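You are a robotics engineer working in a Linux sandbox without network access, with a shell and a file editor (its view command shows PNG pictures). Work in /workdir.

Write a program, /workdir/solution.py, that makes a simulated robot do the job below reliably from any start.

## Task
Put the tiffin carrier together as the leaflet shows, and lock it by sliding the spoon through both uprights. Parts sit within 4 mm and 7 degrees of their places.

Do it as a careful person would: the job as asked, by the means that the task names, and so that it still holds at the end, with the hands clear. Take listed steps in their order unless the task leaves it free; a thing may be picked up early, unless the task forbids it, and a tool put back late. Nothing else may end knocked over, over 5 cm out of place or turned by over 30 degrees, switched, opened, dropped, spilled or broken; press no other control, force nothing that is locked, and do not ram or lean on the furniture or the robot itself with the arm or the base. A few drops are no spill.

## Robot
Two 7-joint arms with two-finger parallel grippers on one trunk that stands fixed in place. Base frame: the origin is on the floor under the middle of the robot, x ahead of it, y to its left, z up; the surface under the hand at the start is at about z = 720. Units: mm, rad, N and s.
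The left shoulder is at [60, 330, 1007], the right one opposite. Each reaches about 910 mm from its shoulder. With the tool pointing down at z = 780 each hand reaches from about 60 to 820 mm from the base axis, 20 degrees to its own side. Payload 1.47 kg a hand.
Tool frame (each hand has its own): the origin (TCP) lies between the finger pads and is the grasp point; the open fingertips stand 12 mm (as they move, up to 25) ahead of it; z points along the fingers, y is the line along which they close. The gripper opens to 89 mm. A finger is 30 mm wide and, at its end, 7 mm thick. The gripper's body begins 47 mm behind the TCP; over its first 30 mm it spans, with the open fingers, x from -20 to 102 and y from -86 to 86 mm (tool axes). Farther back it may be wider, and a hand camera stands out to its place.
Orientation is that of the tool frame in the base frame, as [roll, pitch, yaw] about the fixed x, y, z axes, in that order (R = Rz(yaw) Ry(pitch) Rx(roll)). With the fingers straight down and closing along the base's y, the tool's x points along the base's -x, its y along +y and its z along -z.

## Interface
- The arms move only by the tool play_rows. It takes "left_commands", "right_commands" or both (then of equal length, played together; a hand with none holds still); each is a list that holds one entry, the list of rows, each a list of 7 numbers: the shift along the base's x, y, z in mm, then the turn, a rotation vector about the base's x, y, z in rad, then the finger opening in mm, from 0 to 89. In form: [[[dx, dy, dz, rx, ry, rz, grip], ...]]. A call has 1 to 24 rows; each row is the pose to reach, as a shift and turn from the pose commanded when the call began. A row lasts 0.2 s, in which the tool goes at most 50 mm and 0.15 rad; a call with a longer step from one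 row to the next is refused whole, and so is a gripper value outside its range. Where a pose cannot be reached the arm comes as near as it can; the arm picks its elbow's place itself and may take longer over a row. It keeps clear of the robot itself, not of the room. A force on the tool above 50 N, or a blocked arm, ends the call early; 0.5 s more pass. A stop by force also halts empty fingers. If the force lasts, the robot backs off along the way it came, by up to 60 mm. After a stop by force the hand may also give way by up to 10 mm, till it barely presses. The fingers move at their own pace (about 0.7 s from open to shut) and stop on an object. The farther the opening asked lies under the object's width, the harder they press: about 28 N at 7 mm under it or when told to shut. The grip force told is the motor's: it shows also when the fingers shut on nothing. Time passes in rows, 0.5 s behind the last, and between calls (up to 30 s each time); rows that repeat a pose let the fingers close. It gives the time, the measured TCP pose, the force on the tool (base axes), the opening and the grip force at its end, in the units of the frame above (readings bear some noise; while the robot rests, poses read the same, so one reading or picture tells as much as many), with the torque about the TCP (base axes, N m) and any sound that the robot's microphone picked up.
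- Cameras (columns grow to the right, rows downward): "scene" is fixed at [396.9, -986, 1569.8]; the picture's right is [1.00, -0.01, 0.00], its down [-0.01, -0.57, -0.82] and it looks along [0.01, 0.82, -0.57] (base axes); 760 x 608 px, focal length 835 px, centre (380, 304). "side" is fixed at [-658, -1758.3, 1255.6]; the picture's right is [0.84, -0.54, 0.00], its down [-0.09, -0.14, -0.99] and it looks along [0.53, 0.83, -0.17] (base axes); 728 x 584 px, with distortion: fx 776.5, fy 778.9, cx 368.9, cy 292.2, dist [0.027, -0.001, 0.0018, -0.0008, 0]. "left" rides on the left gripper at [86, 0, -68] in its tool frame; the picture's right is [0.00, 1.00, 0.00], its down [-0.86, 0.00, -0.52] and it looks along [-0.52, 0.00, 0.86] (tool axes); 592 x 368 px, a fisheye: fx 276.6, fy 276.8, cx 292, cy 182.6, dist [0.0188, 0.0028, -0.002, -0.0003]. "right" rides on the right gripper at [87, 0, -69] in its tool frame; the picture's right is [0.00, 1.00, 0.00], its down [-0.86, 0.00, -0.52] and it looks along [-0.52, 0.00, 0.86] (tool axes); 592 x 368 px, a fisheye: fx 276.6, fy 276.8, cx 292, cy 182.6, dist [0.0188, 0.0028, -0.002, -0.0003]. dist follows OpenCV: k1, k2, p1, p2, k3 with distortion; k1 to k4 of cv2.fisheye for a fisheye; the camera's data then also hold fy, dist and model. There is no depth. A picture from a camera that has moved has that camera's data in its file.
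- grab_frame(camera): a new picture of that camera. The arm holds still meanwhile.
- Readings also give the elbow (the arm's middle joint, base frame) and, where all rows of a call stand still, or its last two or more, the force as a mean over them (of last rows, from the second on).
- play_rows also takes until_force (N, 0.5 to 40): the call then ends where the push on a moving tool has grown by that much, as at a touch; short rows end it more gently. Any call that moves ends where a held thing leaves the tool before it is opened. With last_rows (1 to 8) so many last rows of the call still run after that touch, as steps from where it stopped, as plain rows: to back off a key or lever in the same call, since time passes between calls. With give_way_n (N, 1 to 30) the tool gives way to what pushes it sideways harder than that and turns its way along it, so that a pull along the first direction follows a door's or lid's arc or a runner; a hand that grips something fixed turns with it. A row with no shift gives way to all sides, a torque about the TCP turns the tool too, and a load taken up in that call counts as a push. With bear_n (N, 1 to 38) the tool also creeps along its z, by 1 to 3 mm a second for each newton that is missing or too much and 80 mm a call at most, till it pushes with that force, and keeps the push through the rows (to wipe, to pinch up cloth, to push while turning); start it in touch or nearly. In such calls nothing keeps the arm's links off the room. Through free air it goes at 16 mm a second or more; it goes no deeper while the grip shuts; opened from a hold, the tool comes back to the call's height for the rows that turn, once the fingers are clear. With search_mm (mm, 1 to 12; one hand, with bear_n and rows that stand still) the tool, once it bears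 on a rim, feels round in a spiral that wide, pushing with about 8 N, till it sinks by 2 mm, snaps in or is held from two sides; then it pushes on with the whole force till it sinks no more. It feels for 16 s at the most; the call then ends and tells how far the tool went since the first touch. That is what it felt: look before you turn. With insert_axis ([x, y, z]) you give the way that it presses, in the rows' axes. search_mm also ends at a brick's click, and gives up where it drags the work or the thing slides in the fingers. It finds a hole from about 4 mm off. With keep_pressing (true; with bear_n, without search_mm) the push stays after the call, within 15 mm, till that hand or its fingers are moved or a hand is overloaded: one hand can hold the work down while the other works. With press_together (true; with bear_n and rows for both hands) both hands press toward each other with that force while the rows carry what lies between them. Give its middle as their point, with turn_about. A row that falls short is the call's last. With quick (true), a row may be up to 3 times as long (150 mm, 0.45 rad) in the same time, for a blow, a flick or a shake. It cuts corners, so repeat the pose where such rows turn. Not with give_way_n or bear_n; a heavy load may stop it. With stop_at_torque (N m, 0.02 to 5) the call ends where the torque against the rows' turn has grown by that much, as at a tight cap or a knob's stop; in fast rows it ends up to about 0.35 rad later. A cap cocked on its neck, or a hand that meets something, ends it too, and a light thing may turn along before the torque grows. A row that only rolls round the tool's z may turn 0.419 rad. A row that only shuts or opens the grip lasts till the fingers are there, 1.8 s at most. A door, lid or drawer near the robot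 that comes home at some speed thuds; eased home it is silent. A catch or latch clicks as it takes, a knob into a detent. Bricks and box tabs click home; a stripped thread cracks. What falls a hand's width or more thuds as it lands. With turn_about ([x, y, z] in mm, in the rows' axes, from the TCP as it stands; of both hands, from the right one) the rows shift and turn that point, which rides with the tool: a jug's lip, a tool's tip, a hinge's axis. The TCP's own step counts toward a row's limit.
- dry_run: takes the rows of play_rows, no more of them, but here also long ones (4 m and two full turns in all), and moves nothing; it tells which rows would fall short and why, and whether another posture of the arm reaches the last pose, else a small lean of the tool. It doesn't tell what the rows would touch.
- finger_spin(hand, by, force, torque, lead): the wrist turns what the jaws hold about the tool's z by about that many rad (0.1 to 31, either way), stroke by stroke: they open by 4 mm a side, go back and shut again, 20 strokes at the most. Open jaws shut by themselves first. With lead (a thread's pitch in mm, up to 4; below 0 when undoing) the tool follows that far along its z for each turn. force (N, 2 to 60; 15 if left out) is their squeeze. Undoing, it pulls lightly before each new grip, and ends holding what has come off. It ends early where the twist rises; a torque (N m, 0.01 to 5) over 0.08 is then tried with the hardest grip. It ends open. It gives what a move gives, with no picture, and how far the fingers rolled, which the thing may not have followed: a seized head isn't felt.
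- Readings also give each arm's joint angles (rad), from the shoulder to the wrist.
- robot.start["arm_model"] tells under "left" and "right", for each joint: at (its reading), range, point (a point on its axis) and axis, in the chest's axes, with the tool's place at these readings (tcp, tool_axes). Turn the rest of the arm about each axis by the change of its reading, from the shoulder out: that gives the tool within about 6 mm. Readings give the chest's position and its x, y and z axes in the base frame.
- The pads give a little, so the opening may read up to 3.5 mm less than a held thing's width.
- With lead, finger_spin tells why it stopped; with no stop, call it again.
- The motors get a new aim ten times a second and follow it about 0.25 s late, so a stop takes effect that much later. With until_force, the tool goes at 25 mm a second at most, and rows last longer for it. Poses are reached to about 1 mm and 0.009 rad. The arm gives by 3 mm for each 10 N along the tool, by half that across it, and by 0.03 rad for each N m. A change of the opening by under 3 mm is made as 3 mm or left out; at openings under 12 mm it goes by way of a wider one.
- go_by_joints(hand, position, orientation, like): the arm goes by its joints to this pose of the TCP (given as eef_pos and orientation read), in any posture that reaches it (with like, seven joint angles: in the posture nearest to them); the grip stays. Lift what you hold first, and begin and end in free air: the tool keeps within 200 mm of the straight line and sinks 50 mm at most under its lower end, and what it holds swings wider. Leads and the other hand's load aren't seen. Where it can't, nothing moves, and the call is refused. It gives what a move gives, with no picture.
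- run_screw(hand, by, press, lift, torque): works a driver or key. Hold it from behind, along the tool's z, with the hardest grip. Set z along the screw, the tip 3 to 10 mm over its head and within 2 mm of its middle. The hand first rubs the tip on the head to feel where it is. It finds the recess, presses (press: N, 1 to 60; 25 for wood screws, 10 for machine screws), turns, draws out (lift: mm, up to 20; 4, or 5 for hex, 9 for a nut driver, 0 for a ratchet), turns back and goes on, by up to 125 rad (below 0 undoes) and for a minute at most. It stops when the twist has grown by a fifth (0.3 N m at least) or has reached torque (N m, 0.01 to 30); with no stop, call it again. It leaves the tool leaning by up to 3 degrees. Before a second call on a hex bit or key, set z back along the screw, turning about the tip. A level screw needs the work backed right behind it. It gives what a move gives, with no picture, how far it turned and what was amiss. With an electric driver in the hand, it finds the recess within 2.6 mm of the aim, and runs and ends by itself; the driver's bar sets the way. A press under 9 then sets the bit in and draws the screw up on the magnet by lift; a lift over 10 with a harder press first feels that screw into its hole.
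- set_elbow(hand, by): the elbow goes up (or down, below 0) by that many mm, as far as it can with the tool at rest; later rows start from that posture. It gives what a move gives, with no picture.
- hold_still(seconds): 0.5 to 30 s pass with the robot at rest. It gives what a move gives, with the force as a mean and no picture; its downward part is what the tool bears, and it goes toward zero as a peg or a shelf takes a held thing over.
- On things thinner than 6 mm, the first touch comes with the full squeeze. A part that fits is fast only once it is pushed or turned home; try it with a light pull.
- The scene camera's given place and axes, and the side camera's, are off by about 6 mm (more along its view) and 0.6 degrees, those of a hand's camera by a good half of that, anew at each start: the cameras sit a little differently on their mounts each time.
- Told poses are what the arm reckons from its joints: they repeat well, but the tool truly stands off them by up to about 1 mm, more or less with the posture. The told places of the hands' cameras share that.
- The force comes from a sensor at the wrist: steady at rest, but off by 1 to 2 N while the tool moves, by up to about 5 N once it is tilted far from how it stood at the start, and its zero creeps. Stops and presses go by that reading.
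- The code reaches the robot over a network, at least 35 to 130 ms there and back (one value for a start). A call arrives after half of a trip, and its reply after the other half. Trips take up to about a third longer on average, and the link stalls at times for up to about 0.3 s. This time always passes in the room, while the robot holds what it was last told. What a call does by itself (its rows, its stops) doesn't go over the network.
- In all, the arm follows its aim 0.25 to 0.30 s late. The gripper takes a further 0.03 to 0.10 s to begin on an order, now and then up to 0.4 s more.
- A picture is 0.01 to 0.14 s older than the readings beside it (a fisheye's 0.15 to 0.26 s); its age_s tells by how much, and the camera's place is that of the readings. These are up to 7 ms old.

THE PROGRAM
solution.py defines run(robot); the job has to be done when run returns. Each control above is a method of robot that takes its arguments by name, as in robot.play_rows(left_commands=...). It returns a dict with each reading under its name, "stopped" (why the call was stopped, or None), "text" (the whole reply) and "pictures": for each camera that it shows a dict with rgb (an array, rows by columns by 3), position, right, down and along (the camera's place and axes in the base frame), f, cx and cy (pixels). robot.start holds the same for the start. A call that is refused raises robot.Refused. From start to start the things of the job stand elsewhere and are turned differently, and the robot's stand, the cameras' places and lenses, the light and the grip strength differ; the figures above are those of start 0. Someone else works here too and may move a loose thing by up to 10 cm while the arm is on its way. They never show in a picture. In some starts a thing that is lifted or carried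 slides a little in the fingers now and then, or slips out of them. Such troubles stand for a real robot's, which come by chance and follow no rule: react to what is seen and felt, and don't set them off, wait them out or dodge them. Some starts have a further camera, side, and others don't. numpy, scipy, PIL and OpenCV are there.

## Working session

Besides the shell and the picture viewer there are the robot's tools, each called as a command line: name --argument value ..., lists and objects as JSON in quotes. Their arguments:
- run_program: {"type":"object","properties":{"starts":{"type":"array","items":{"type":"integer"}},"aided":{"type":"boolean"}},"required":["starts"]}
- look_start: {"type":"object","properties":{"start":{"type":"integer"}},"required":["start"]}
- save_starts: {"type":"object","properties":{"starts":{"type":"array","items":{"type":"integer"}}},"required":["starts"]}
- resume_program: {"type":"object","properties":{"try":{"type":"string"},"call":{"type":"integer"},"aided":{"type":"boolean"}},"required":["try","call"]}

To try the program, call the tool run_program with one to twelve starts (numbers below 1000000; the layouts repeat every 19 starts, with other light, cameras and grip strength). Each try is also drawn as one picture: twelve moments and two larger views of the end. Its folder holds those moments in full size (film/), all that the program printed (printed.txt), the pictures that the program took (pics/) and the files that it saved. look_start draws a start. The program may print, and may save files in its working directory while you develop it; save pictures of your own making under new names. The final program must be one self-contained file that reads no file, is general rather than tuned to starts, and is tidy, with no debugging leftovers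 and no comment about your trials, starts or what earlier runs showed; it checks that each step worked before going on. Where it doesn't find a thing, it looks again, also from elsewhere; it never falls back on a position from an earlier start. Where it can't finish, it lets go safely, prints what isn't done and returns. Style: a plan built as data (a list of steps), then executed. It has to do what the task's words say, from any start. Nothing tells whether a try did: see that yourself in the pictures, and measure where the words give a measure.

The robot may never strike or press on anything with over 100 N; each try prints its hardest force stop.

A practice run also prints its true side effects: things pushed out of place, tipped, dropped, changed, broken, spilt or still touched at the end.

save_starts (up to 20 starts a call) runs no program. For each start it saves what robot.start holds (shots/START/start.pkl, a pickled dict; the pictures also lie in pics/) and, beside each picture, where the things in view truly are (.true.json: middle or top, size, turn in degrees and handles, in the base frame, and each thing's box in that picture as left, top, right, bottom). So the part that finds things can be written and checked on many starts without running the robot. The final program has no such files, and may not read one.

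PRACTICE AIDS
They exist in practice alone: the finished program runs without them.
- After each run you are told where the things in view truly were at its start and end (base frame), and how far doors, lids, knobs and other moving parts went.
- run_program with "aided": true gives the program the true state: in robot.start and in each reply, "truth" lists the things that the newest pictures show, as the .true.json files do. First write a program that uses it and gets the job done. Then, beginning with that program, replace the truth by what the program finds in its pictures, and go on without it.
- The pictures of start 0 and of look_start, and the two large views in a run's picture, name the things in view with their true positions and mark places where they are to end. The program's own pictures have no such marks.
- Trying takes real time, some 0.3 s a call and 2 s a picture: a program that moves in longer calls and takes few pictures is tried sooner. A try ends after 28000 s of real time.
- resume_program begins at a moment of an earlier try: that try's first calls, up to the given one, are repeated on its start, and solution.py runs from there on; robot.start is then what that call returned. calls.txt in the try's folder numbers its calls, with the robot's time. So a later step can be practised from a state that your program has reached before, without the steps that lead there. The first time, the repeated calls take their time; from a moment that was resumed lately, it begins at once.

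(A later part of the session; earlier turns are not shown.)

run_program --starts '[176,177,178,179,180,181,182,183,184,185,186,187]' --aided true

```text
start 176: the program ran to its end; ended at 598 s after 276 calls; force stops 0; side effects: none; picture: runs/031_start176/film.png
truly, at the start (base frame, mm): tiffin frame middle [348.0, 124.0, 819.0], turned -128.0 degrees; deep tiffin tin middle [290.0, 327.0, 751.0], turned 85.0 degrees; medium tiffin tin middle [374.0, -263.0, 746.0], turned 125.0 degrees; shallow tiffin tin middle [442.0, 461.0, 741.0], turned -12.0 degrees; tiffin lid middle [289.0, -43.0, 733.0], turned -93.0 degrees; tiffin handle middle [535.0, -22.0, 756.0], turned -1.0 degrees; tiffin spoon middle [530.0, 251.0, 744.0], turned -90.0 degrees
truly, at the end (base frame, mm): tiffin frame middle [348.0, 124.0, 819.0], turned -129.0 degrees; deep tiffin tin middle [348.0, 125.0, 755.0], turned 51.0 degrees; medium tiffin tin middle [348.0, 125.0, 806.0], turned -129.0 degrees; shallow tiffin tin middle [348.0, 123.0, 847.0], turned -129.0 degrees; tiffin lid middle [349.0, 122.0, 875.0], turned -103.0 degrees; tiffin handle middle [348.0, 124.0, 907.0], turned 51.0 degrees; tiffin spoon middle [359.0, 138.0, 894.0], turned 51.0 degrees
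The deep tin is in place.
The medium tin is in place.
The shallow tin is in place.
The lid is in place.
The handle is in place.
The spoon is in place.

start 177: the program ran to its end; ended at 606 s after 276 calls; force stops 0; side effects: none; picture: runs/031_start177/film.png
truly, at the start (base frame, mm): tiffin frame middle [540.0, 225.0, 819.0], turned -43.0 degrees; deep tiffin tin middle [570.0, 419.0, 751.0], turned 15.0 degrees; medium tiffin tin middle [646.0, -300.0, 746.0], turned -47.0 degrees; shallow tiffin tin middle [878.0, 177.0, 741.0], turned -108.0 degrees; tiffin lid middle [506.0, -26.0, 733.0], turned 84.0 degrees; tiffin handle middle [664.0, 61.0, 756.0], turned -19.0 degrees; tiffin spoon middle [730.0, 251.0, 744.0], turned -90.0 degrees
truly, at the end (base frame, mm): tiffin frame middle [540.0, 225.0, 819.0], turned -43.0 degrees; deep tiffin tin middle [540.0, 224.0, 755.0], turned -42.0 degrees; medium tiffin tin middle [540.0, 224.0, 806.0], turned 138.0 degrees; shallow tiffin tin middle [540.0, 223.0, 847.0], turned -43.0 degrees; tiffin lid middle [539.0, 223.0, 875.0], turned -18.0 degrees; tiffin handle middle [540.0, 225.0, 907.0], turned -43.0 degrees; tiffin spoon middle [527.0, 237.0, 894.0], turned 138.0 degrees
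The deep tin is in place.
The medium tin is in place.
The shallow tin is in place.
The lid is in place.
The handle is in place.
The spoon is in place.

start 178: the program ran to its end; ended at 658 s after 300 calls; force stops 0; side effects: none; picture: runs/031_start178/film.png
truly, at the start (base frame, mm): tiffin frame middle [474.0, 149.0, 819.0], turned 80.0 degrees; deep tiffin tin middle [329.0, 430.0, 751.0], turned -73.0 degrees; medium tiffin tin middle [381.0, -248.0, 746.0], turned 130.0 degrees; shallow tiffin tin middle [557.0, 501.0, 741.0], turned -93.0 degrees; tiffin lid middle [345.0, -50.0, 733.0], turned -65.0 degrees; tiffin handle middle [572.0, -143.0, 756.0], turned -133.0 degrees; tiffin spoon middle [580.0, 301.0, 744.0], turned -90.0 degrees; leaflet middle [763.0, -27.0, 853.0], turned -89.0 degrees
truly, at the end (base frame, mm): tiffin frame middle [474.0, 149.0, 819.0], turned 80.0 degrees; deep tiffin tin middle [474.0, 148.0, 755.0], turned -100.0 degrees; medium tiffin tin middle [472.0, 149.0, 806.0], turned -100.0 degrees; shallow tiffin tin middle [473.0, 149.0, 847.0], turned 79.0 degrees; tiffin lid middle [473.0, 149.0, 875.0], turned -136.0 degrees; tiffin handle middle [474.0, 149.0, 907.0], turned -100.0 degrees; tiffin spoon middle [476.0, 167.0, 894.0], turned 80.0 degrees
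The deep tin is in place.
The medium tin is in place.
Setback: the shallow tin is not between the fingers.
The shallow tin is in place.
The lid is in place.
The handle is in place.
The spoon is in place.

start 179: the program ran to its end; ended at 1229 s after 562 calls; force stops 0; side effects: none; picture: runs/031_start179/film.png
truly, at the start (base frame, mm): tiffin frame middle [282.0, 151.0, 819.0], turned -178.0 degrees; deep tiffin tin middle [274.0, 359.0, 751.0], turned 74.0 degrees; medium tiffin tin middle [333.0, -172.0, 746.0], turned 148.0 degrees; shallow tiffin tin middle [319.0, 579.0, 741.0], turned 124.0 degrees; tiffin lid middle [385.0, -5.0, 733.0], turned -95.0 degrees; tiffin handle middle [540.0, 103.0, 756.0], turned 97.0 degrees; tiffin spoon middle [530.0, 351.0, 744.0], turned -90.0 degrees; leaflet middle [756.0, 18.0, 853.0], turned -84.0 degrees
truly, at the end (base frame, mm): tiffin frame middle [282.0, 150.0, 819.0], turned -178.0 degrees; deep tiffin tin middle [282.0, 149.0, 755.0], turned 2.0 degrees; medium tiffin tin middle [282.0, 149.0, 806.0], turned -178.0 degrees; shallow tiffin tin middle [283.0, 149.0, 847.0], turned 2.0 degrees; tiffin lid middle [282.0, 148.0, 875.0], turned -113.0 degrees; tiffin handle middle [282.0, 151.0, 907.0], turned 2.0 degrees; tiffin spoon middle [300.0, 151.0, 894.0], turned 2.0 degrees
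Setback: the deep tin has moved.
The deep tin is in place.
The medium tin is in place.
Setback: the shallow tin has left the fingers.
The shallow tin is in place.
The lid is in place.
The handle is in place.
Setback: the spoon has left the fingers.
Setback: the spoon has left the fingers.
Setback: the spoon has left the fingers.
Setback: the spoon has left the fingers.
The spoon is in place.

start 180: the program ran to its end; ended at 605 s after 276 calls; force stops 0; side effects: none; picture: runs/031_start180/film.png
truly, at the start (base frame, mm): tiffin frame middle [557.0, -148.0, 819.0], turned -90.0 degrees; deep tiffin tin middle [426.0, 137.0, 751.0], turned -147.0 degrees; medium tiffin tin middle [617.0, -327.0, 746.0], turned 62.0 degrees; shallow tiffin tin middle [616.0, 391.0, 741.0], turned -154.0 degrees; tiffin lid middle [413.0, -38.0, 733.0], turned -172.0 degrees; tiffin handle middle [586.0, -4.0, 756.0], turned 57.0 degrees; tiffin spoon middle [630.0, 201.0, 744.0], turned -90.0 degrees
truly, at the end (base frame, mm): tiffin frame middle [557.0, -148.0, 819.0], turned -90.0 degrees; deep tiffin tin middle [558.0, -148.0, 755.0], turned -90.0 degrees; medium tiffin tin middle [558.0, -148.0, 806.0], turned -90.0 degrees; shallow tiffin tin middle [557.0, -148.0, 847.0], turned 90.0 degrees; tiffin lid middle [557.0, -147.0, 875.0], turned -25.0 degrees; tiffin handle middle [557.0, -148.0, 907.0], turned 90.0 degrees; tiffin spoon middle [557.0, -130.0, 894.0], turned 90.0 degrees
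The deep tin is in place.
The medium tin is in place.
The shallow tin is in place.
The lid is in place.
The handle is in place.
The spoon is in place.

start 181: the program ran to its end; ended at 1133 s after 488 calls; force stops 0; side effects: none; picture: runs/031_start181/film.png
truly, at the start (base frame, mm): tiffin frame middle [427.0, 144.0, 819.0], turned -13.0 degrees; deep tiffin tin middle [397.0, 338.0, 751.0], turned -89.0 degrees; medium tiffin tin middle [423.0, -200.0, 746.0], turned -176.0 degrees; shallow tiffin tin middle [533.0, 366.0, 741.0], turned 101.0 degrees; tiffin lid middle [474.0, -49.0, 733.0], turned 178.0 degrees; tiffin handle middle [608.0, -56.0, 756.0], turned 66.0 degrees; tiffin spoon middle [630.0, 251.0, 744.0], turned -90.0 degrees; leaflet middle [811.0, -75.0, 853.0], turned -81.0 degrees
truly, at the end (base frame, mm): tiffin frame middle [427.0, 144.0, 819.0], turned -13.0 degrees; deep tiffin tin middle [428.0, 143.0, 755.0], turned -13.0 degrees; medium tiffin tin middle [427.0, 143.0, 806.0], turned -13.0 degrees; shallow tiffin tin middle [426.0, 143.0, 847.0], turned -14.0 degrees; tiffin lid middle [425.0, 143.0, 875.0], turned -170.0 degrees; tiffin handle middle [428.0, 145.0, 907.0], turned -13.0 degrees; tiffin spoon middle [444.0, 140.0, 894.0], turned -13.0 degrees
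Setback: the deep tin has left the fingers.
The deep tin is in place.
The medium tin is in place.
Setback: the shallow tin has left the fingers.
The shallow tin is in place.
The lid is in place.
Setback: the handle has left the fingers.
Setback: the handle has left the fingers.
Setback: the handle has left the fingers.
The handle is in place.
The spoon is in place.

start 182: the program ran to its end; ended at 1008 s after 472 calls; force stops 0; side effects: none; picture: runs/031_start182/film.png
truly, at the start (base frame, mm): tiffin frame middle [457.0, 68.0, 819.0], turned 52.0 degrees; deep tiffin tin middle [473.0, 238.0, 751.0], turned -16.0 degrees; medium tiffin tin middle [485.0, -312.0, 746.0], turned -69.0 degrees; shallow tiffin tin middle [462.0, 530.0, 741.0], turned 69.0 degrees; tiffin lid middle [447.0, -118.0, 733.0], turned -134.0 degrees; tiffin handle middle [626.0, 26.0, 756.0], turned 95.0 degrees; tiffin spoon middle [630.0, 251.0, 744.0], turned -90.0 degrees
truly, at the end (base frame, mm): tiffin frame middle [456.0, 68.0, 819.0], turned 52.0 degrees; deep tiffin tin middle [457.0, 68.0, 755.0], turned 52.0 degrees; medium tiffin tin middle [457.0, 68.0, 806.0], turned -128.0 degrees; shallow tiffin tin middle [458.0, 68.0, 847.0], turned -128.0 degrees; tiffin lid middle [457.0, 68.0, 875.0], turned -143.0 degrees; tiffin handle middle [455.0, 68.0, 907.0], turned 52.0 degrees; tiffin spoon middle [467.0, 82.0, 894.0], turned 52.0 degrees
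The deep tin is in place.
The medium tin is in place.
The shallow tin is in place.
Setback: the lid has left the fingers.
Setback: the lid has left the fingers.
The lid is in place.
The handle is in place.
Setback: the spoon has left the fingers.
Setback: the spoon has left the fingers.
Setback: the left arm has fallen short.
Setback: the spoon has left the fingers.
The spoon is in place.

start 183: the program ran to its end; ended at 595 s after 278 calls; force stops 0; side effects: none; picture: runs/031_start183/film.png
truly, at the start (base frame, mm): tiffin frame middle [404.0, 98.0, 819.0], turned 109.0 degrees; deep tiffin tin middle [393.0, 277.0, 751.0], turned 165.0 degrees; medium tiffin tin middle [435.0, -281.0, 746.0], turned -42.0 degrees; shallow tiffin tin middle [440.0, 533.0, 741.0], turned 52.0 degrees; tiffin lid middle [369.0, -66.0, 733.0], turned 123.0 degrees; tiffin handle middle [630.0, 57.0, 756.0], turned 139.0 degrees; tiffin spoon middle [580.0, 251.0, 744.0], turned -90.0 degrees; leaflet middle [715.0, -272.0, 853.0], turned -84.0 degrees
truly, at the end (base frame, mm): tiffin frame middle [404.0, 98.0, 819.0], turned 109.0 degrees; deep tiffin tin middle [404.0, 98.0, 755.0], turned 109.0 degrees; medium tiffin tin middle [404.0, 98.0, 806.0], turned -71.0 degrees; shallow tiffin tin middle [403.0, 97.0, 847.0], turned -71.0 degrees; tiffin lid middle [403.0, 98.0, 875.0], turned -8.0 degrees; tiffin handle middle [405.0, 97.0, 907.0], turned 109.0 degrees; tiffin spoon middle [398.0, 115.0, 894.0], turned 110.0 degrees
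The deep tin is in place.
The medium tin is in place.
The shallow tin is in place.
The lid is in place.
The handle is in place.
The spoon is in place.

start 184: the program ran to its end; ended at 605 s after 281 calls; force stops 0; side effects: none; picture: runs/031_start184/film.png
truly, at the start (base frame, mm): tiffin frame middle [492.0, 95.0, 819.0], turned 65.0 degrees; deep tiffin tin middle [393.0, 281.0, 751.0], turned -3.0 degrees; medium tiffin tin middle [330.0, -250.0, 746.0], turned -80.0 degrees; shallow tiffin tin middle [554.0, 495.0, 741.0], turned -67.0 degrees; tiffin lid middle [349.0, -88.0, 733.0], turned 112.0 degrees; tiffin handle middle [551.0, -69.0, 756.0], turned -116.0 degrees; tiffin spoon middle [580.0, 301.0, 744.0], turned -90.0 degrees; leaflet middle [806.0, -129.0, 853.0], turned -98.0 degrees
truly, at the end (base frame, mm): tiffin frame middle [492.0, 95.0, 819.0], turned 65.0 degrees; deep tiffin tin middle [492.0, 95.0, 755.0], turned -115.0 degrees; medium tiffin tin middle [493.0, 95.0, 806.0], turned -115.0 degrees; shallow tiffin tin middle [492.0, 94.0, 847.0], turned 65.0 degrees; tiffin lid middle [492.0, 94.0, 875.0], turned 56.0 degrees; tiffin handle middle [492.0, 95.0, 907.0], turned -115.0 degrees; tiffin spoon middle [500.0, 111.0, 894.0], turned 65.0 degrees
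The deep tin is in place.
The medium tin is in place.
The shallow tin is in place.
The lid is in place.
The handle is in place.
The spoon is in place.

start 185: the program ran to its end; ended at 597 s after 275 calls; force stops 0; side effects: none; picture: runs/031_start185/film.png
truly, at the start (base frame, mm): tiffin frame middle [372.0, 110.0, 819.0], turned 30.0 degrees; deep tiffin tin middle [324.0, 428.0, 751.0], turned -85.0 degrees; medium tiffin tin middle [481.0, -301.0, 746.0], turned 44.0 degrees; shallow tiffin tin middle [607.0, 425.0, 741.0], turned 179.0 degrees; tiffin lid middle [402.0, -74.0, 733.0], turned -61.0 degrees; tiffin handle middle [570.0, 75.0, 756.0], turned -11.0 degrees; tiffin spoon middle [580.0, 251.0, 744.0], turned -90.0 degrees
truly, at the end (base frame, mm): tiffin frame middle [372.0, 109.0, 819.0], turned 30.0 degrees; deep tiffin tin middle [373.0, 109.0, 755.0], turned -150.0 degrees; medium tiffin tin middle [373.0, 109.0, 806.0], turned 30.0 degrees; shallow tiffin tin middle [373.0, 108.0, 847.0], turned 30.0 degrees; tiffin lid middle [373.0, 109.0, 875.0], turned 177.0 degrees; tiffin handle middle [373.0, 109.0, 907.0], turned 30.0 degrees; tiffin spoon middle [387.0, 119.0, 894.0], turned 30.0 degrees
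The deep tin is in place.
The medium tin is in place.
The shallow tin is in place.
The lid is in place.
The handle is in place.
The spoon is in place.

start 186: the program ran to its end; ended at 586 s after 273 calls; force stops 0; side effects: none; picture: runs/031_start186/film.png
truly, at the start (base frame, mm): tiffin frame middle [304.0, 20.0, 819.0], turned 55.0 degrees; deep tiffin tin middle [310.0, 226.0, 751.0], turned -17.0 degrees; medium tiffin tin middle [536.0, -300.0, 746.0], turned 96.0 degrees; shallow tiffin tin middle [568.0, 404.0, 741.0], turned -49.0 degrees; tiffin lid middle [357.0, -195.0, 733.0], turned 8.0 degrees; tiffin handle middle [477.0, -42.0, 756.0], turned -99.0 degrees; tiffin spoon middle [530.0, 201.0, 744.0], turned -90.0 degrees
truly, at the end (base frame, mm): tiffin frame middle [305.0, 20.0, 819.0], turned 55.0 degrees; deep tiffin tin middle [306.0, 20.0, 755.0], turned -125.0 degrees; medium tiffin tin middle [307.0, 20.0, 806.0], turned 55.0 degrees; shallow tiffin tin middle [307.0, 20.0, 847.0], turned -125.0 degrees; tiffin lid middle [306.0, 19.0, 875.0], turned 34.0 degrees; tiffin handle middle [305.0, 20.0, 907.0], turned -125.0 degrees; tiffin spoon middle [315.0, 34.0, 894.0], turned 55.0 degrees
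The deep tin is in place.
The medium tin is in place.
The shallow tin is in place.
The lid is in place.
The handle is in place.
The spoon is in place.

start 187: the program ran to its end; ended at 603 s after 279 calls; force stops 0; side effects: none; picture: runs/031_start187/film.png
truly, at the start (base frame, mm): tiffin frame middle [415.0, 8.0, 819.0], turned -47.0 degrees; deep tiffin tin middle [404.0, 190.0, 751.0], turned -106.0 degrees; medium tiffin tin middle [358.0, -387.0, 746.0], turned 174.0 degrees; shallow tiffin tin middle [386.0, 443.0, 741.0], turned 73.0 degrees; tiffin lid middle [349.0, -157.0, 733.0], turned 29.0 degrees; tiffin handle middle [504.0, -159.0, 756.0], turned 0.0 degrees; tiffin spoon middle [530.0, 201.0, 744.0], turned -90.0 degrees; leaflet middle [708.0, -286.0, 853.0], turned -85.0 degrees
truly, at the end (base frame, mm): tiffin frame middle [415.0, 8.0, 819.0], turned -47.0 degrees; deep tiffin tin middle [415.0, 9.0, 755.0], turned -46.0 degrees; medium tiffin tin middle [415.0, 9.0, 806.0], turned -47.0 degrees; shallow tiffin tin middle [415.0, 8.0, 847.0], turned -46.0 degrees; tiffin lid middle [414.0, 8.0, 875.0], turned -49.0 degrees; tiffin handle middle [415.0, 8.0, 907.0], turned -46.0 degrees; tiffin spoon middle [427.0, -5.0, 894.0], turned -47.0 degrees
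The deep tin is in place.
The medium tin is in place.
The shallow tin is in place.
The lid is in place.
The handle is in place.
The spoon is in place.
```

```bash
cd /workdir; grep -B7 -A3 "not between" runs/031_start178/log.txt | cut -c1-230; echo; grep -B8 -A8 "has fallen short" runs/031_start182/log.txt | cut -c1-230
```

```text
96 240s PRINT The medium tin is in place.
96 240s ######## STEP shallow tin
97 240s === grasp shallow tin left [0.0 -51.0 36.0] [0.00 -0.00 -1.00] [1.00 0.00 0.00] twin 0
98 245s    TRUE shallow tin at [557.0 501.0 741.0 -93.0 0.0] [720.0, 762.0] tool [609 498 1014] w 36.0
101 254s spot shallow tin [28] True 1:0.65[0.69 0.58]214 0:0.66[0.69 0.60]214 last 0.66[0.69 0.60]214 [557.8 500.1 720.0] 87.1 err [0.8 -0.9 0.0] yaw 0.1 tilt 0.0/0
102 257s    TRUE shallow tin at [512.0 549.0 741.0 -93.0 0.0] [720.0, 762.0] tool [609 498 806] w 36.0
104 260s spot shallow tin [29] False  last 0.11[0.08 0.14]198 [557.8 500.1 720.0] 87.1 err [45.8 -48.9 0.0] yaw 0.1 tilt 0.0/0
104 260s PRINT Setback: the shallow tin is not between the fingers.
109 268s spot shallow tin [30, 31] False  last 0.08[0.06 0.10]315 [557.8 500.1 720.0] 87.1 err [45.8 -48.9 0.0] yaw 0.1 tilt 0.0/0
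109 268s spot shallow tin [30, 31] True 1:0.58[0.56 0.57]206 0:0.08[0.06 0.10]315 last 0.08[0.06 0.10]315 [513.0 549.0 720.0] 86.3 err [1.0 -0.0 0.0] yaw -0.7 tilt 0.0/0
113 273s spot shallow tin [32, 33] True 1:0.63[0.64 0.61]316 0:0.63[0.64 0.61]316 last 0.63[0.64 0.61]316 [512.1 548.9 720.0] 86.1 err [0.1 -0.1 0.0] yaw -0.9 tilt 0.0/0

312 684s === handed over False left err [-1.0 -3.9 -3.1] yaw 0.2 tilt 3.1/1
313 687s play_rows stopped in row 8 (left hand): the held thing left the tool; the comman ['heard: thud'] [642.7 118.8 1013.4] F [-0.90 0.40 0.50] w 0.0
313 687s    TRUE spoon in tool [56.0 5.9 290.2 -176.9 1.0] [717.0, 726.0] tool [643 119 1013] w 0.0
313 687s put_down raised []
313 687s PRINT Setback: the spoon has left the fingers.
314 688s    TRUE spoon at [654.0 167.0 722.0 -92.0 1.0] [717.0, 726.0] tool [643 119 1013] w 24.1
317 696s play_rows  ['left hand out of reach, approached as far as the arm can: row 2 (row 2: joint 1 at its end'] [688.8 121.0 1013.4] F [-0.50 0.10 0.90] w 24.1
317 696s take_stock raised []
317 696s PRINT Setback: the left arm has fallen short.
318 697s === unwind left
319 698s joints [2.864, -1.073, -1.529, 0.771, -1.162, 1.848, -0.935]
320 700s joints [2.67, -1.028, -1.428, 0.857, -1.096, 1.822, -0.937]
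321 701s joints [2.468, -0.965, -1.356, 0.948, -0.995, 1.777, -0.941]
322 702s joints [2.276, -0.908, -1.274, 1.023, -0.908, 1.742, -0.956]
323 703s joints [2.08, -0.86, -1.171, 1.101, -0.838, 1.716, -0.962]
324 704s joints [1.885, -0.815, -1.068, 1.185, -0.771, 1.688, -0.963]
325 705s joints [1.7, -0.778, -0.96, 1.264, -0.714, 1.669, -0.96]
```

```bash
cd /workdir && cat src/a_geometry.py
```

```text
"""Assemble a three-tier tiffin carrier and lock it with its spoon.

PLAN lists the leaflet's steps. Every part is found by fitting an edge model of
it to pictures of the hand cameras, which calibrate themselves on the fingers and
the parts. One arm works at a time. A part's pose in the fingers is measured anew
at each stage of its way, and each step is checked before the next one begins.

Units are mm, rad and N. A pose is a 4 x 4 matrix.
"""
import contextlib
import itertools
from collections import Counter
from dataclasses import dataclass, replace

import cv2
import numpy as np
from numpy.linalg import inv, norm
from scipy.spatial import Delaunay
from scipy.spatial.distance import cdist
from scipy.spatial.transform import Rotation

TABLE = 720.0                           # height of the table top
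UP = np.array([0.0, 0.0, 1.0])


class Setback(Exception):
    """Something went otherwise than planned; the step may be tried again."""


class OutOfReach(Setback):
    """An arm has fallen short of the pose that was asked."""


class Stuck(Exception):
    """The job cannot be finished."""


# ---------------------------------------------------------------- geometry

def cheapest(options):
    """The (cost, choice) that costs least."""
    return min(options, key=lambda option: option[0], default=(np.inf, None))


def affordable(options, count):
    """So many of the (cost, ...) that cost least, without those that are impossible."""
    return sorted((option for option in options if option[0] < np.inf), key=lambda option: option[0])[:count]


def unit(v):
    return v / (norm(v, axis=-1, keepdims=True) + 1e-12)


def wrap(angle, period=2 * np.pi):
    return (angle + period / 2) % period - period / 2


def pose(shift=(0, 0, 0), turn=(0, 0, 0)):
    T = np.eye(4)
    T[:3, :3] = Rotation.from_rotvec(turn).as_matrix()
    T[:3, 3] = shift
    return T


def level(position, yaw=0.0):
    return pose(position, (0, 0, yaw))


def pointing_down(position, yaw, lean=0.0):
    """Tool pose with the camera's side toward yaw; lean tips the fingers toward that side."""
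    return level(position, yaw) @ rolled(np.pi) @ pose(turn=(0, lean, 0))


def apply(T, points):
    return points @ T[:3, :3].T + T[:3, 3]


def rotvec(R):
    return Rotation.from_matrix(R[:3, :3]).as_rotvec()


def yaw_of(T):
    return np.arctan2(T[1, 0], T[0, 0])


def tilt_of(T):
    return np.arccos(np.clip(T[2, 2], -1, 1))


def slant_of(tool):
    """How far a tool is from pointing down."""
    return np.pi - tilt_of(tool)


def rolled(angle):
    return pose(turn=(angle, 0, 0))


def turned(angle):
    return pose(turn=(0, 0, angle))


def heading(position, along):
    """The pose with its x in this direction and its y level."""
    return level(position, np.arctan2(along[1], along[0])) @ pose(turn=(0, -np.arcsin(unit(along)[2]), 0))


def unrolled(T):
    return heading(T[:3, 3], T[:3, 0])


def drawn_back(tool, distance):
    return tool @ pose(-distance * UP)


def raised(T, height):
    return pose(height * UP) @ T


def at_height(T, z):
    return raised(T, z - T[2, 3])


def gap(A, B):
    return norm(A[:3, 3] - B[:3, 3])


def around(T, reach=130):
    """A region of the table: x0, x1, y0, y1."""
    return T[0, 3] - reach, T[0, 3] + reach, T[1, 3] - reach, T[1, 3] + reach


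def inside(region, T):
    return region[0] < T[0, 3] < region[1] and region[2] < T[1, 3] < region[3]


def nudged(T, step):
    """T shifted by step[:3] and turned about its own origin by step[3:], in base axes."""
    out = pose(T[:3, 3] + step[:3], step[3:])
    out[:3, :3] = out[:3, :3] @ T[:3, :3]
    return out


def difference(A, B):
    """The step that nudges B onto A."""
    return np.r_[A[:3, 3] - B[:3, 3], rotvec(A[:3, :3] @ B[:3, :3].T)]


# ---------------------------------------------------------------- edge models

class Shape:
    """A thing's edges, as sample points, and the simple solids that hide what lies behind it.

    A sample has a point, a tangent and either the normals of the two faces that meet
    there or, on a round body, the radius by which the outline stands off the point.
    Samples come in groups, each of which has to be confirmed for a fit to convince.
    """

    def __init__(self, spacing=2.0):
        self.spacing = spacing
        self.group = 0
        self.samples = np.zeros((0, 14))
        self.solids = np.zeros((0, 9))

    def add(self, points, tangents, face_a=0, face_b=0, radius=0):
        rows = np.zeros((len(points), 14))
        rows[:, 0:3], rows[:, 3:6], rows[:, 6:9], rows[:, 9:12] = points, tangents, face_a, face_b
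        rows[:, 12], rows[:, 13] = radius, self.group
        self.samples = np.vstack([self.samples, rows])

    def line(self, a, b, face_a=0, face_b=0, radius=0):
        a, b = np.array(a, float), np.array(b, float)
        count = max(1, int(norm(b - a) / self.spacing - 0.3))
        self.add(np.linspace(a, b, count + 2)[1:-1], unit(b - a), face_a, face_b, radius)

    def rod(self, a, b, radius):
        self.line(a, b, radius=radius)
        self.line(a, b, radius=-radius)

    def ring(self, radius, z, facing=1, outward=1):
        angles = np.linspace(0, 2 * np.pi, int(12 + 1.6 * radius), endpoint=False)
        out = np.column_stack([np.cos(angles), np.sin(angles), 0 * angles])
        self.add(radius * out + z * UP, np.cross(UP, out), outward * out, facing * UP)

    def plate(self, corners, low, high, axes=(0, 1, 2), skip=(), hole=False):
        """The edges of both faces of a convex polygon that is extruded from low to high."""
        basis, corners = np.eye(3)[list(axes)], np.array(corners, float)
        for i, (a, b) in enumerate(zip(corners, np.roll(corners, -1, 0))):
            if i in skip:
                continue
            side = unit(np.array([b[1] - a[1], a[0] - b[0]]))
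            side *= np.sign(side @ (a - corners.mean(0))) * (-1 if hole else 1)
            for h, facing in ((low, np.sign(low - high)), (high, np.sign(high - low))):
                self.line(np.r_[a, h] @ basis, np.r_[b, h] @ basis, np.r_[side, 0] @ basis, facing * basis[2])

    def slotted(self, outer, slot, low, high, axes=(0, 1, 2), skip=(3,)):
        """A strip with a slot in it; outer and slot are (start, end, half width)."""
        for (a, b, w), hole in ((outer, False), (slot, True)):
            self.plate([(a, -w), (b, -w), (b, w), (a, w)], low, high, axes, () if hole else skip, hole)
        basis, (a, b, w) = np.eye(3)[list(axes)], outer
        for u0, u1, v0, v1 in ((a, slot[0], -w, w), (slot[1], b, -w, w), (a, b, slot[2], w), (a, b, -w, -slot[2])):
            self.box(np.array([u0, v0, low]) @ basis, np.array([u1, v1, high]) @ basis)

    def box(self, a, b, rounded=(0, 0, 0)):
        """A solid box, or a cylinder that is round across the two axes marked in rounded."""
        self.solids = np.vstack([self.solids, np.r_[np.minimum(a, b) + 0.15, np.maximum(a, b) - 0.15, rounded]])

    def drum(self, radius, low, high):
        self.box((-radius, -radius, low), (radius, radius, high), (1, 1, 0))

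    def hides(self, points, eye):
        """Which points have one of the solids between them and the eye (own frame)."""
        hidden = np.zeros(len(points), bool)
        ray = eye - points
        ray[np.abs(ray) < 1e-9] = 1e-9
        low, high, rounded = self.solids[:, 0:3], self.solids[:, 3:6], self.solids[:, 6:9]
        near = np.flatnonzero(np.less(*self.crossing(points, ray, low.min(0), high.max(0))))
        p, d = points[near, None], ray[near, None]
        enter, leave = self.crossing(p, d, low, high)
        p, d = (p - (low + high) / 2) * 2 * rounded / (high - low), d * 2 * rounded / (high - low)
        closest = np.clip(-(p * d).sum(-1) / ((d * d).sum(-1) + 1e-12), enter, np.maximum(enter, leave))
        hidden[near] = ((enter < leave) & (norm(p + closest[..., None] * d, axis=-1) < 1)).any(1)
        return hidden

    @staticmethod
    def crossing(start, ray, low, high):
        a, b = (low - start) / ray, (high - start) / ray
        return (np.maximum(np.minimum(a, b).max(-1), 0.4 / norm(ray, axis=-1)),
                np.minimum(np.maximum(a, b).min(-1), 1))

    def outline(self, eye):
        """Points, tangents, weights and groups of the edges that the eye sees (own frame)."""
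        s = self.samples
        toward = unit(eye - s[:, 0:3])
        a, b = (s[:, 6:9] * toward).sum(1), (s[:, 9:12] * toward).sum(1)
        points = s[:, 0:3] + s[:, 12:13] * unit(np.cross(s[:, 3:6], toward))
        weights = np.where((s[:, 12] != 0) | (a * b < 0), 1.0, np.where(a > 0, 0.3, 0.0))
        shown = np.flatnonzero(weights)
        if len(self.solids):
            shown = shown[~self.hides(points[shown], eye)]
        return points[shown], s[shown, 3:6], weights[shown], s[shown, 13].astype(int)

    def clearance(self, points):
        """How far the nearest of the points is from the solids (own frame)."""
        low, high, rounded = self.solids[:, 0:3], self.solids[:, 3:6], self.solids[:, 6:9]
        off, half = np.abs(points[:, None] - (low + high) / 2), (high - low) / 2
        flat = norm(np.maximum(off - half, 0) * (1 - rounded), axis=-1)
        radial = np.maximum(norm(off * rounded, axis=-1) - (half * rounded).max(1), 0)
        return np.hypot(flat, radial).min(initial=np.inf)

    def joined(self, other, shift):
        """This shape with the other one standing in it at that place."""
        s = Shape()
        s.samples = np.vstack([self.samples, other.samples + np.r_[shift, np.zeros(11)]])
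        s.solids = np.vstack([self.solids, other.solids + np.r_[shift, shift, 0, 0, 0]])
        return s

    def bulk(self, spacing=12.0):
        """Points that fill the solids, for judging clearance."""
        clouds = []
        for solid in self.solids:
            low, high, rounded = solid[0:3], solid[3:6], solid[6:9]
            axes = [np.linspace(-1, 1, 2 + int(size / spacing)) for size in high - low]
            cloud = np.stack(np.meshgrid(*axes), -1).reshape(-1, 3)
            cloud /= 1 + rounded * (np.maximum(norm(cloud * rounded, axis=1, keepdims=True), 1) - 1)
            clouds.append((low + high) / 2 + cloud * (high - low) / 2)
        return np.vstack(clouds)


# A part's origin is the middle of its foot; x runs through its slots, or toward the spoon's bowl.
UPRIGHT_TOP, BOWL_X, SPOON_TIP_X = 198.0, 71.7, -94.0


def frame_shape():
    s = Shape()
    s.ring(45.9, 3.4)
    s.ring(45.9, 0, facing=-1)
    s.drum(45.9, 0, 3.4)
    s.group = 1
    for k in (-1, 1):
        inner, outer, w = k * 58.2, k * 60.9, 7.85
        s.plate([(k * 47, -w), (inner, -w), (inner, w), (k * 47, w)], 0, 3.4, skip=(1, 3))
        s.box((k * 40, -w, 0), (inner, w, 3.4))
        s.slotted((2, 185.9, w), (172.3, 181.7, 5.3), inner, outer, (2, 1, 0), skip=(1, 3))
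        s.plate([(185.9, -w), (197.9, -2.9), (197.9, 2.9), (185.9, w)], inner, outer, (2, 1, 0), skip=(3,))
        s.box((inner, -4, 185.9), (outer, 4, 197.9))
    return s


def tin_shape(height):
    s = Shape()
    s.ring(51.9, height)
    s.ring(49.85, height, outward=-1)
    s.ring(51.9, height - 3.5, facing=-1)
    s.ring(51.9, 6.7, facing=-1)
    s.rod((0, 0, 6), (0, 0, height - 5), 51.9)
    s.drum(51.9, 6.7, height - 0.4)
    s.group = 1
    for k in (-1, 1):
        s.slotted((k * 52, k * 66, 12.4), (k * 55.9, k * 63.2, 9.65), height - 15.6, height - 9.3)
    return s


def lid_shape():
    s = Shape()
    s.ring(52.6, 8.6)
    s.ring(52.6, 7, facing=-1)
    s.drum(52.6, 7, 8.6)
    s.group = 1
    s.ring(10.5, 25)
    s.ring(8.5, 8.6, facing=-1)
    s.rod((0, 0, 17), (0, 0, 25), 10.5)
    s.drum(10.5, 16, 25)
    s.drum(8.5, 8.6, 16)
    return s


def handle_shape():
    s = Shape()
    angles = np.arange(24) * np.pi / 12
    out = np.column_stack([0 * angles, np.cos(angles), np.sin(angles)])
    s.rod((-36, 0, 65.1), (36, 0, 65.1), 7.8)
    s.box((-36, -7.5, 57.6), (36, 7.5, 72.6), (0, 1, 1))
    for k in (-1, 1):
        s.group = 0
        around, chamfer = np.cross((1, 0, 0), out), unit(out + (k, 0, 0))
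        s.add(7.8 * out + (k * 35.9, 0, 65.1), around, out, chamfer)
        s.add(6.4 * out + (k * 37.5, 0, 65.1), around, chamfer, (k, 0, 0))
        for j in (-1, 1):
            s.rod((k * 45.9, j * 11.4, 22.6), (k * 45.9, j * 11.4, 37.9), 1.9)
            s.rod((k * 45.9, j * 11.4, 37.9), (k * 37.3, j * 4.5, 57.1), 1.9)
        s.plate([(0, -14.1), (k * 48, -14.1), (k * 48, 14.1), (0, 14.1)], 20.6, 22.6, skip=(1, 3))
        s.box((0, -14.1, 20.6), (k * 48, 14.1, 22.6))
        s.plate([(0, -19.8), (19.5, -19.8), (19.5, 19.8), (0, 19.8)], k * 36.7, k * 39.1, (2, 1, 0), skip=(3,))
        s.box((k * 36.7, -19.8, 0), (k * 39.1, 19.8, 19.5))
        s.group = 1
        s.slotted((k * 48, k * 68, 14.1), (k * 55.9, k * 63.3, 9.6), 20.6, 22.6)
    return s


def spoon_shape():
    """The origin lies on the shaft's axis."""
    s = Shape()
    s.plate([(49, -3.9), (-86, -3.9), (-86, 3.9), (49, 3.9)], -1, 1, skip=(1, 3))
    s.box((-86, -3.9, -1), (52, 3.9, 1))
    s.box((BOWL_X - 19, -12, -4), (BOWL_X + 19, 12, 0), (1, 1, 0))
    s.group = 1
    angles = np.linspace(-2.7, 2.7, 50)
    c, n = np.cos(angles), np.sin(angles)
    s.add(np.column_stack([BOWL_X + 21 * c, 14.1 * n, 1 + 0 * c]),
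          unit(np.column_stack([-21 * n, 14.1 * c, 0 * c])), radius=0.01)
    s.group, s.spacing = 0, 0.7
    for k in (-1, 1):
        s.line((-86, k * 3.9, 0.6), (SPOON_TIP_X, k * 2.2, 0.6), radius=0.01)
    s.spacing = 0.4
    s.line((SPOON_TIP_X, -2, 0.6), (SPOON_TIP_X, 2, 0.6), radius=0.01)
    return s


def spoon_profile_shape():
    """The spoon as seen edge-on; the second group is the underside of its bowl."""
    s = Shape()
    for z in (-1, 1):
        s.line((-86, 0, z), (49, 0, z), radius=0.01)
    s.line((BOWL_X - 21, 0, 1), (BOWL_X + 21, 0, 1), radius=0.01)
    s.group = 1
    angles = np.linspace(-1, 1, 30)
    c, n = np.cos(angles), np.sin(angles)
    s.add(np.column_stack([BOWL_X + 21 * n, 0 * c, 1 - 5.6 * c]),
          unit(np.column_stack([21 * c, 0 * c, 5.6 * n])), radius=0.01)
    return s


def spoon_rest_shape():
    """Its solids, in the frame of the spoon that lies on it."""
    s = Shape()
    s.box((-96, -16, -25.6), (50, 16, -19))
    s.box((50, -13, -25.6), (75, 13, -22))
    for x in (-72, 40):
        s.box((x, -16, -19), (x + 10, 16, -1))
    return s


def on_leaflet(x, up):
    """A point of the leaflet's board, from the middle of its lower edge; y runs to the back."""
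    return np.array([x, 0.485 * up, 2 + 0.875 * up])


def leaflet_shape():
    s = Shape(8.0)
    border, panels = (210, (2, 302), (-210, 210)), (202, (97, 185, 271), (-202, -101, 0, 101))
    for group, (half_width, rows, columns) in enumerate((border, panels)):
        s.group = group
        for up in rows:
            s.line(on_leaflet(-half_width, up), on_leaflet(half_width, up), radius=0.01)
        for x in columns:
            s.line(on_leaflet(x, rows[0]), on_leaflet(x, rows[-1]), radius=0.01)
    for up in range(2, 303, 15):
        s.box(on_leaflet(-210, up) + (0, 1, -2), on_leaflet(210, up) + (0, 3, 0))
    return s


def finger_tip(opening):
    """How far the fingertips stand ahead of the TCP."""
    return np.interp(opening, (0, 20, 50, 70, 89), (23.8, 24.8, 22.8, 18.7, 12.0))


def lowest_point(tool, opening):
    """Height of the fingers' lowest corner, from this opening down to a narrow one."""
    corners = [(x, y * (opening / 2 + 7), finger_tip(20)) for x in (-15, 15) for y in (-1, 1)]
    return apply(tool, np.array(corners))[:, 2].min()


def hand_shape(opening, whole=False):
    """The gripper's solids in the tool frame; if whole, with its wrist and camera."""
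    s, half, tip = Shape(), opening / 2, finger_tip(opening)
    for k in (-1, 1):
        s.box((-17, k * (half - 0.5), tip - 14), (16, k * (half + 8.5), tip))
        s.box((-17, k * (half - 0.5), tip - 48), (16, k * (half + 15), tip - 12))
        s.box((-17, k * min(half - 1, 12), -50), (17, k * (half + 24), tip - 36))
        s.box((-17, k * half, -62), (17, k * (half + 44), tip - 48))
    s.box((-26, -58, -80), (26, 58, -44))
    if whole:
        s.box((-31, -54, -115), (31, 54, -75))
        s.box((-14, -60, -175), (14, 60, -75))
        s.drum(43, -240, -100)
        s.box((-66, -22, -130), (-30, 22, -76))
        s.box((68, -18, -100), (104, 18, -47))
        s.box((40, -12, -150), (90, 12, -80))
    return s


def open_fingers_shape():
    """Straight outlines of the fully open fingers, as the hand's own camera sees them."""
    s = Shape(1.0)
    for k in (-1, 1):
        for a, b in (((-12, 45.5, 12.23), (11, 45.5, 12.23)), ((-16.58, 45.5, 10), (-16.58, 45.5, -18)),
                     ((14.82, 52.25, 9.7), (14.82, 52.25, -0.3)), ((14.82, 48, 10.68), (14.82, 52, 10.68))):
            s.line(np.multiply(a, (1, k, 1)), np.multiply(b, (1, k, 1)), radius=1e-6)
    return s
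```

```bash
cd /workdir && cat src/b_vision.py
```

```text
# ---------------------------------------------------------------- pictures

class Camera:
    """A hand's fisheye camera at one pose of the tool."""

    def __init__(self, hand, tool):
        self.hand, self.tool = hand, tool
        self.own = [(hand_shape(hand.opening), tool)]           # what rides along and blocks the view
        self.load = [(hand.held.shape, tool @ hand.hold)] if hand.held else []

    @property
    def pose(self):
        return self.tool @ self.hand.mount

    def project(self, points):
        lens, T = self.hand.lens, self.pose
        p = (points - T[:3, 3]) @ T[:3, :3]
        r = np.hypot(p[..., 0], p[..., 1]) + 1e-9
        angle = np.minimum(np.arctan2(r, p[..., 2]), 1.5)
        scale = angle * np.polyval(np.r_[lens["dist"][::-1], 1], angle * angle) / r
        return p[..., :2] * scale[..., None] * (lens["f"], lens["fy"]) + (lens["cx"], lens["cy"])

    def sees(self, points, blockers=()):
        """Which points lie in the picture, with none of the blockers (shape, pose) before them."""
        lens, pixels = self.hand.lens, self.project(points)
        seen = ((pixels > 3) & (pixels < np.subtract(lens["rgb"].shape[1::-1], 4))).all(1)
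        seen &= norm(pixels - (lens["cx"], lens["cy"]), axis=1) < 1.04 * lens["f"]
        for shape, T in blockers:
            back = inv(T)
            seen[seen] = ~shape.hides(apply(back, points[seen]), apply(back, self.pose[:3, 3]))
        return seen


class View(Camera):
    """A picture, kept as brightness and two colour contrasts."""

    CHANNELS = np.array([[0.33, 0.34, 0.33], [0.9, 0, -0.9], [-0.5, 1, -0.5]])

    def __init__(self, hand, rgb):
        super().__init__(hand, hand.tool)
        self.rgb = rgb
        pixels = rgb[10:230:4, 60:-60:4].reshape(-1, 3)
        self.table_colour = np.median(pixels[pixels.sum(1) >= np.median(pixels.sum(1))], axis=0) + 1
        contrasts = (rgb * (165 / self.table_colour.mean())) @ self.CHANNELS.T
        self.image = cv2.GaussianBlur(contrasts.astype(np.float32), (0, 0), 0.7)

    def sample(self, pixels, how=cv2.INTER_LINEAR):
        return cv2.remap(self.image, pixels.astype(np.float32), None, how, borderMode=cv2.BORDER_REPLICATE)

    def nearest_edges(self, pixels, normals, reach):
        """Offset along each normal of the likeliest edge, and its strength from 0 to 1."""
        span = np.ceil(2.5 * reach + 1.5)
        steps = np.arange(-span, span + 0.1, 0.5)
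        across = pixels[:, None] + steps[:, None] * normals[:, None]
        along = (normals[:, ::-1] * (1, -1))[:, None]
        before, middle, after = (self.sample(across + k * along, cv2.INTER_CUBIC) for k in (-1.2, 0, 1.2))
        profile = (before + middle + after) / 3
        slope = norm(profile[:, 2:] - profile[:, :-2], axis=2)
        sideways = norm(after - before, axis=2)[:, 2:-2] / 2.4
        a, b, c, steps = slope[:, :-2], slope[:, 1:-1], slope[:, 2:], steps[2:-2]
        strength = ((b >= a) & (b > c)) * b * b / (b * b + 16 + 4 * sideways * sideways)
        best = np.arange(len(pixels)), (strength * np.exp(-0.5 * (steps / reach) ** 2)).argmax(1)
        a, b, c = a[best], b[best], c[best]
        return steps[best[1]] + np.clip(0.25 * (a - c) / (a - 2 * b + c - 1e-9), -0.25, 0.25), strength[best]


class Match:
    """A shape's visible edges at one pose, each paired with an edge of the picture."""

    def __init__(self, shape, T, view, reach, blockers):
        eye = view.pose[:3, 3]
        points, tangents, weights, groups = shape.outline(apply(inv(T), eye))
        points = apply(T, points)
        seen = view.sees(points, blockers)
        self.points, self.weights, self.groups = points[seen], weights[seen], groups[seen]
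        self.offsets = self.trust = self.agreement = np.zeros(0)
        self.slopes = np.zeros((0, 3))
        if not seen.any():
            return
        self.pixels = view.project(self.points)
        motion = np.stack([view.project(self.points + 0.01 * axis) - self.pixels for axis in np.eye(3)], 1) / 0.01
        along = np.einsum("nij,ni->nj", motion, tangents[seen] @ T[:3, :3].T)
        normals = unit(along[:, ::-1] * (1, -1))
        self.weights = self.weights * np.minimum(norm(along, axis=1), 1.5) / 1.5
        self.slopes = np.einsum("nij,nj->ni", motion, normals)
        self.offsets, strength = view.nearest_edges(self.pixels, normals, reach)
        self.trust = self.weights * strength / (1 + (self.offsets / (0.7 * reach)) ** 2)
        self.agreement = self.weights * strength * np.exp(-0.5 * (self.offsets / reach) ** 2)

    def jacobian(self, centre):
        """Pixels per shift of the points and per turn about centre."""
        return np.hstack([self.slopes, np.cross(self.points - centre, self.slopes)])


@dataclass
class Fit:
    pose: np.ndarray
    shown: np.ndarray                   # by group, how much of the edges is in view
    confirmed: np.ndarray               # and how much of that the pictures confirm

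    @property
    def seen(self):
        return self.shown.sum()

    @property
    def merit(self):
        """The confirmed share, ruled by the worse group; a hidden group counts as middling."""
        return 1 / np.mean((self.shown + 3) / (self.confirmed + 1.2)) if self.seen > 30 else 0.0

    @property
    def evidence(self):
        """Like merit, but it counts for less where most of the thing would be hidden."""
        return self.seen * (self.merit - 0.25)

    @property
    def best_share(self):
        return (self.confirmed / (self.shown + 3)).max()


def rate(shape, T, views, blockers, reach=1.0):
    matches = [Match(shape, T, view, reach, blockers(view)) for view in views]
    weights, agreement, groups = (np.concatenate([getattr(m, name) for m in matches])
                                  for name in ("weights", "agreement", "groups"))
    return Fit(T, np.bincount(groups, weights, 2), np.bincount(groups, agreement, 2))


def fit(shape, start, views, blockers, spread, reaches=(3, 2, 1.5, 1, 1, 1), expected=None):
    """Move the shape onto the pictures' edges; spread says how far it may stray from the expected pose."""
    T, prior = start, np.diag(1 / np.square(spread))
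    for reach in reaches:
        H, b = prior.copy(), prior @ difference(start if expected is None else expected, T)
        for view in views:
            match = Match(shape, T, view, reach, blockers(view))
            J = match.jacobian(T[:3, 3])
            H += J.T @ (J * match.trust[:, None]) / reach ** 2
            b += J.T @ (match.trust * match.offsets) / reach ** 2
        T = nudged(T, np.linalg.solve(H, b))
    return rate(shape, T, views, blockers)


def promising(shape, poses, views, blockers, count, reach=3.0):
    return sorted(poses, key=lambda T: -rate(shape, T, views, blockers, reach).merit)[:count]


def best_of(fits):
    return max(fits, key=lambda f: f.merit, default=Fit(None, np.zeros(2), np.zeros(2)))


def loose_fits(shape, guesses, views, blockers, count):
    """Fits that start from so many of the most promising guesses."""
    return [fit(shape, T, views, blockers, LOOSE, (5, 3, 2, 1.5, 1, 1, 1))
            for T in promising(shape, guesses, views, blockers, count)]


def calibrate(hand, views, landmarks, reaches):
    """Correct the hand's camera mount by its open fingers and by things that stand still.

    A landmark is (shape, pose, blockers); the thing's place and yaw are left free.
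    """
    fingers, free = open_fingers_shape(), [0, 1, 5]
    prior = np.diag(1 / np.square([5, 5, 8, 0.007, 0.007, 0.007]))

    def mount_jacobian(match, view):
        return -match.jacobian(view.pose[:3, 3]) @ np.kron(np.eye(2), view.pose[:3, :3])

    for reach in reaches:
        error = inv(hand.told_mount) @ hand.mount
        H, b = prior.copy(), -prior @ difference(error, np.eye(4))
        for view in views:
            match = Match(fingers, view.tool, view, reach, ())
            J, trust = mount_jacobian(match, view), match.trust / len(views) / reach ** 2
            H += J.T @ (J * trust[:, None])
            b += J.T @ (trust * match.offsets)
        for shape, T, blockers in landmarks:
            T = fit(shape, T, views, blockers, ON_TABLE, (2, reach)).pose
            joint_H, joint_b = np.diag([0] * 6 + [0.01, 0.01, 10]), np.zeros(9)
            for view in views:
                match = Match(shape, T, view, reach, blockers(view))
                J = np.hstack([mount_jacobian(match, view), match.jacobian(T[:3, 3])[:, free]])
                joint_H += 0.1 * J.T @ (J * match.trust[:, None])
                joint_b += 0.1 * J.T @ (match.trust * match.offsets)
            coupling = joint_H[:6, 6:] @ inv(joint_H[6:, 6:])
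            H += joint_H[:6, :6] - coupling @ joint_H[6:, :6]
            b += joint_b[:6] - coupling @ joint_b[6:]
        step = np.linalg.solve(H, b)
        hand.mount = hand.mount @ pose(step[:3], step[3:])


def find_fingers(hand, views):
    """Calibrate by the open fingers alone, from several guesses, and keep the mount that fits them best."""
    fingers, mounts = open_fingers_shape(), []
    for shift in itertools.product((-9, -3, 3, 9), (-9, -3, 3, 9), (-14, -5, 5, 14)):
        hand.mount = hand.told_mount @ pose(shift)
        calibrate(hand, views, [], (7, 5, 3, 2, 1.5, 1, 1))
        mounts.append((-sum(Match(fingers, view.tool, view, 1, ()).agreement.sum() for view in views), hand.mount))
    hand.mount = cheapest(mounts)[1]


ON_TABLE = (8, 8, 0.02, 1e-4, 1e-4, 0.15)           # spreads for fit
PERCHED = (6, 6, 1, 0.03, 0.03, 0.05)
SHIFTED = (3, 3, 3, 0.001, 0.001, 0.001)
SNUG = (0.3, 0.3, 0.3, 0.006, 0.006, 0.006)
SLID = (1.2, 1.2, 1.2, 0.03, 0.03, 0.03)
LOOSE = (6, 6, 6, 0.12, 0.12, 0.15)
GRID, DIRECTIONS = 2.0, 12                          # cell size and edge directions of a search


def edge_maps(views, xs, ys, z):
    """For each edge direction, how much the views agree on an edge at each cell of a level plane."""
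    cells = np.stack([*np.meshgrid(xs, ys), np.full((len(ys), len(xs)), z)], -1)
    total, count = np.zeros((DIRECTIONS, len(ys), len(xs)), np.float32), 0.5
    for view in views:
        coarse = cells[::4, ::4]
        rays = view.pose[:3, 3] - coarse
        usable = view.sees(coarse.reshape(-1, 3), view.own + view.load).reshape(coarse.shape[:2])
        usable = (usable * np.clip(4 * (unit(rays)[..., 2] - 0.4), 0, 1)).astype(np.float32)
        usable = cv2.resize(cv2.erode(usable, np.ones((3, 3))), cells.shape[1::-1])
        flat = view.sample(view.project(cells))
        gx, gy = (cv2.Sobel(flat, cv2.CV_32F, i, 1 - i, scale=0.125) for i in (1, 0))
        xx, yy, xy = (gx * gx).sum(2), (gy * gy).sum(2), (gx * gy).sum(2)
        facing = np.arctan2(2 * xy, xx - yy) / 2
        strength = (xx + yy) / (xx + yy + 25)
        for k in range(DIRECTIONS):
            edge = cv2.dilate(strength * np.cos(facing - k * np.pi / DIRECTIONS) ** 12, np.ones((2, 2)))
            total[k] += usable * (cv2.GaussianBlur(edge, (0, 0), 0.7) - cv2.blur(edge, (13, 13)))
        count = count + usable
    return total / count


def plan_peaks(plan, yaws, views, region, count):
    """The level poses on the table, within region, at which the plan's edges show best in the views.

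    plan lists groups (height above the table, marks), which all have to show. A mark is x, y and
    the angle of the edge's normal.
    """
    margin = int(max(norm(marks[:, :2], axis=1).max() for _, marks in plan) / GRID) + 2
    xs = np.arange(region[0] - margin * GRID, region[1] + margin * GRID, GRID)
    ys = np.arange(region[2] - margin * GRID, region[3] + margin * GRID, GRID)
    maps = {height: edge_maps(views, xs, ys, TABLE + height) for height in dict(plan)}
    rows, columns = len(ys) - 2 * margin, len(xs) - 2 * margin
    best, best_yaw = np.full((rows, columns), -np.inf, np.float32), np.zeros((rows, columns))
    for yaw in yaws:
        total = 1
        for height, marks in plan:
            cells = np.rint(marks[:, :2] @ turned(yaw)[:2, :2].T / GRID).astype(int) + margin
            bins = np.rint((marks[:, 2] + yaw) * DIRECTIONS / np.pi).astype(int) % DIRECTIONS
            shown = sum(maps[height][k, j:j + rows, i:i + columns] for (i, j), k in zip(cells, bins))
            total = total * np.maximum(shown / len(marks) + 0.01, 0)
        best_yaw[total > best] = yaw
        best = np.maximum(best, total)
    peaks = []
    for _ in range(count):
        j, i = np.unravel_index(best.argmax(), best.shape)
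        peaks.append(level((xs[i + margin] - GRID / 2, ys[j + margin] - GRID / 2, TABLE), best_yaw[j, i]))
        best[max(j - 7, 0):j + 8, max(i - 7, 0):i + 8] = -np.inf
    return peaks


TINTS = {"steel": (-0.04, -0.10), "green": (-0.17, -0.05), "yellow": (0.08, 0.16), "red": (0.22, -0.02)}


def colour_at(points, views):
    """The tint, as log ratios red/green and green/blue against the table, that most of the points show."""
    shades = []
    for view in views:
        pixels = np.rint(view.project(points[view.sees(points, view.own + view.load)])).astype(int)
        shades.append(-np.diff(np.log((view.rgb[pixels[:, 1], pixels[:, 0]] + 4.0) / view.table_colour)))
    shades = np.vstack(shades) - TINTS["steel"]
    votes = {name: np.sum((unit(shades) @ unit(np.subtract(tint, TINTS["steel"])) > 0.9)
                          & (norm(shades, axis=1) > 0.09)) for name, tint in TINTS.items()}
    name = max(votes, key=votes.get)
    return name if votes[name] > 0.2 * len(shades) else "steel"
```

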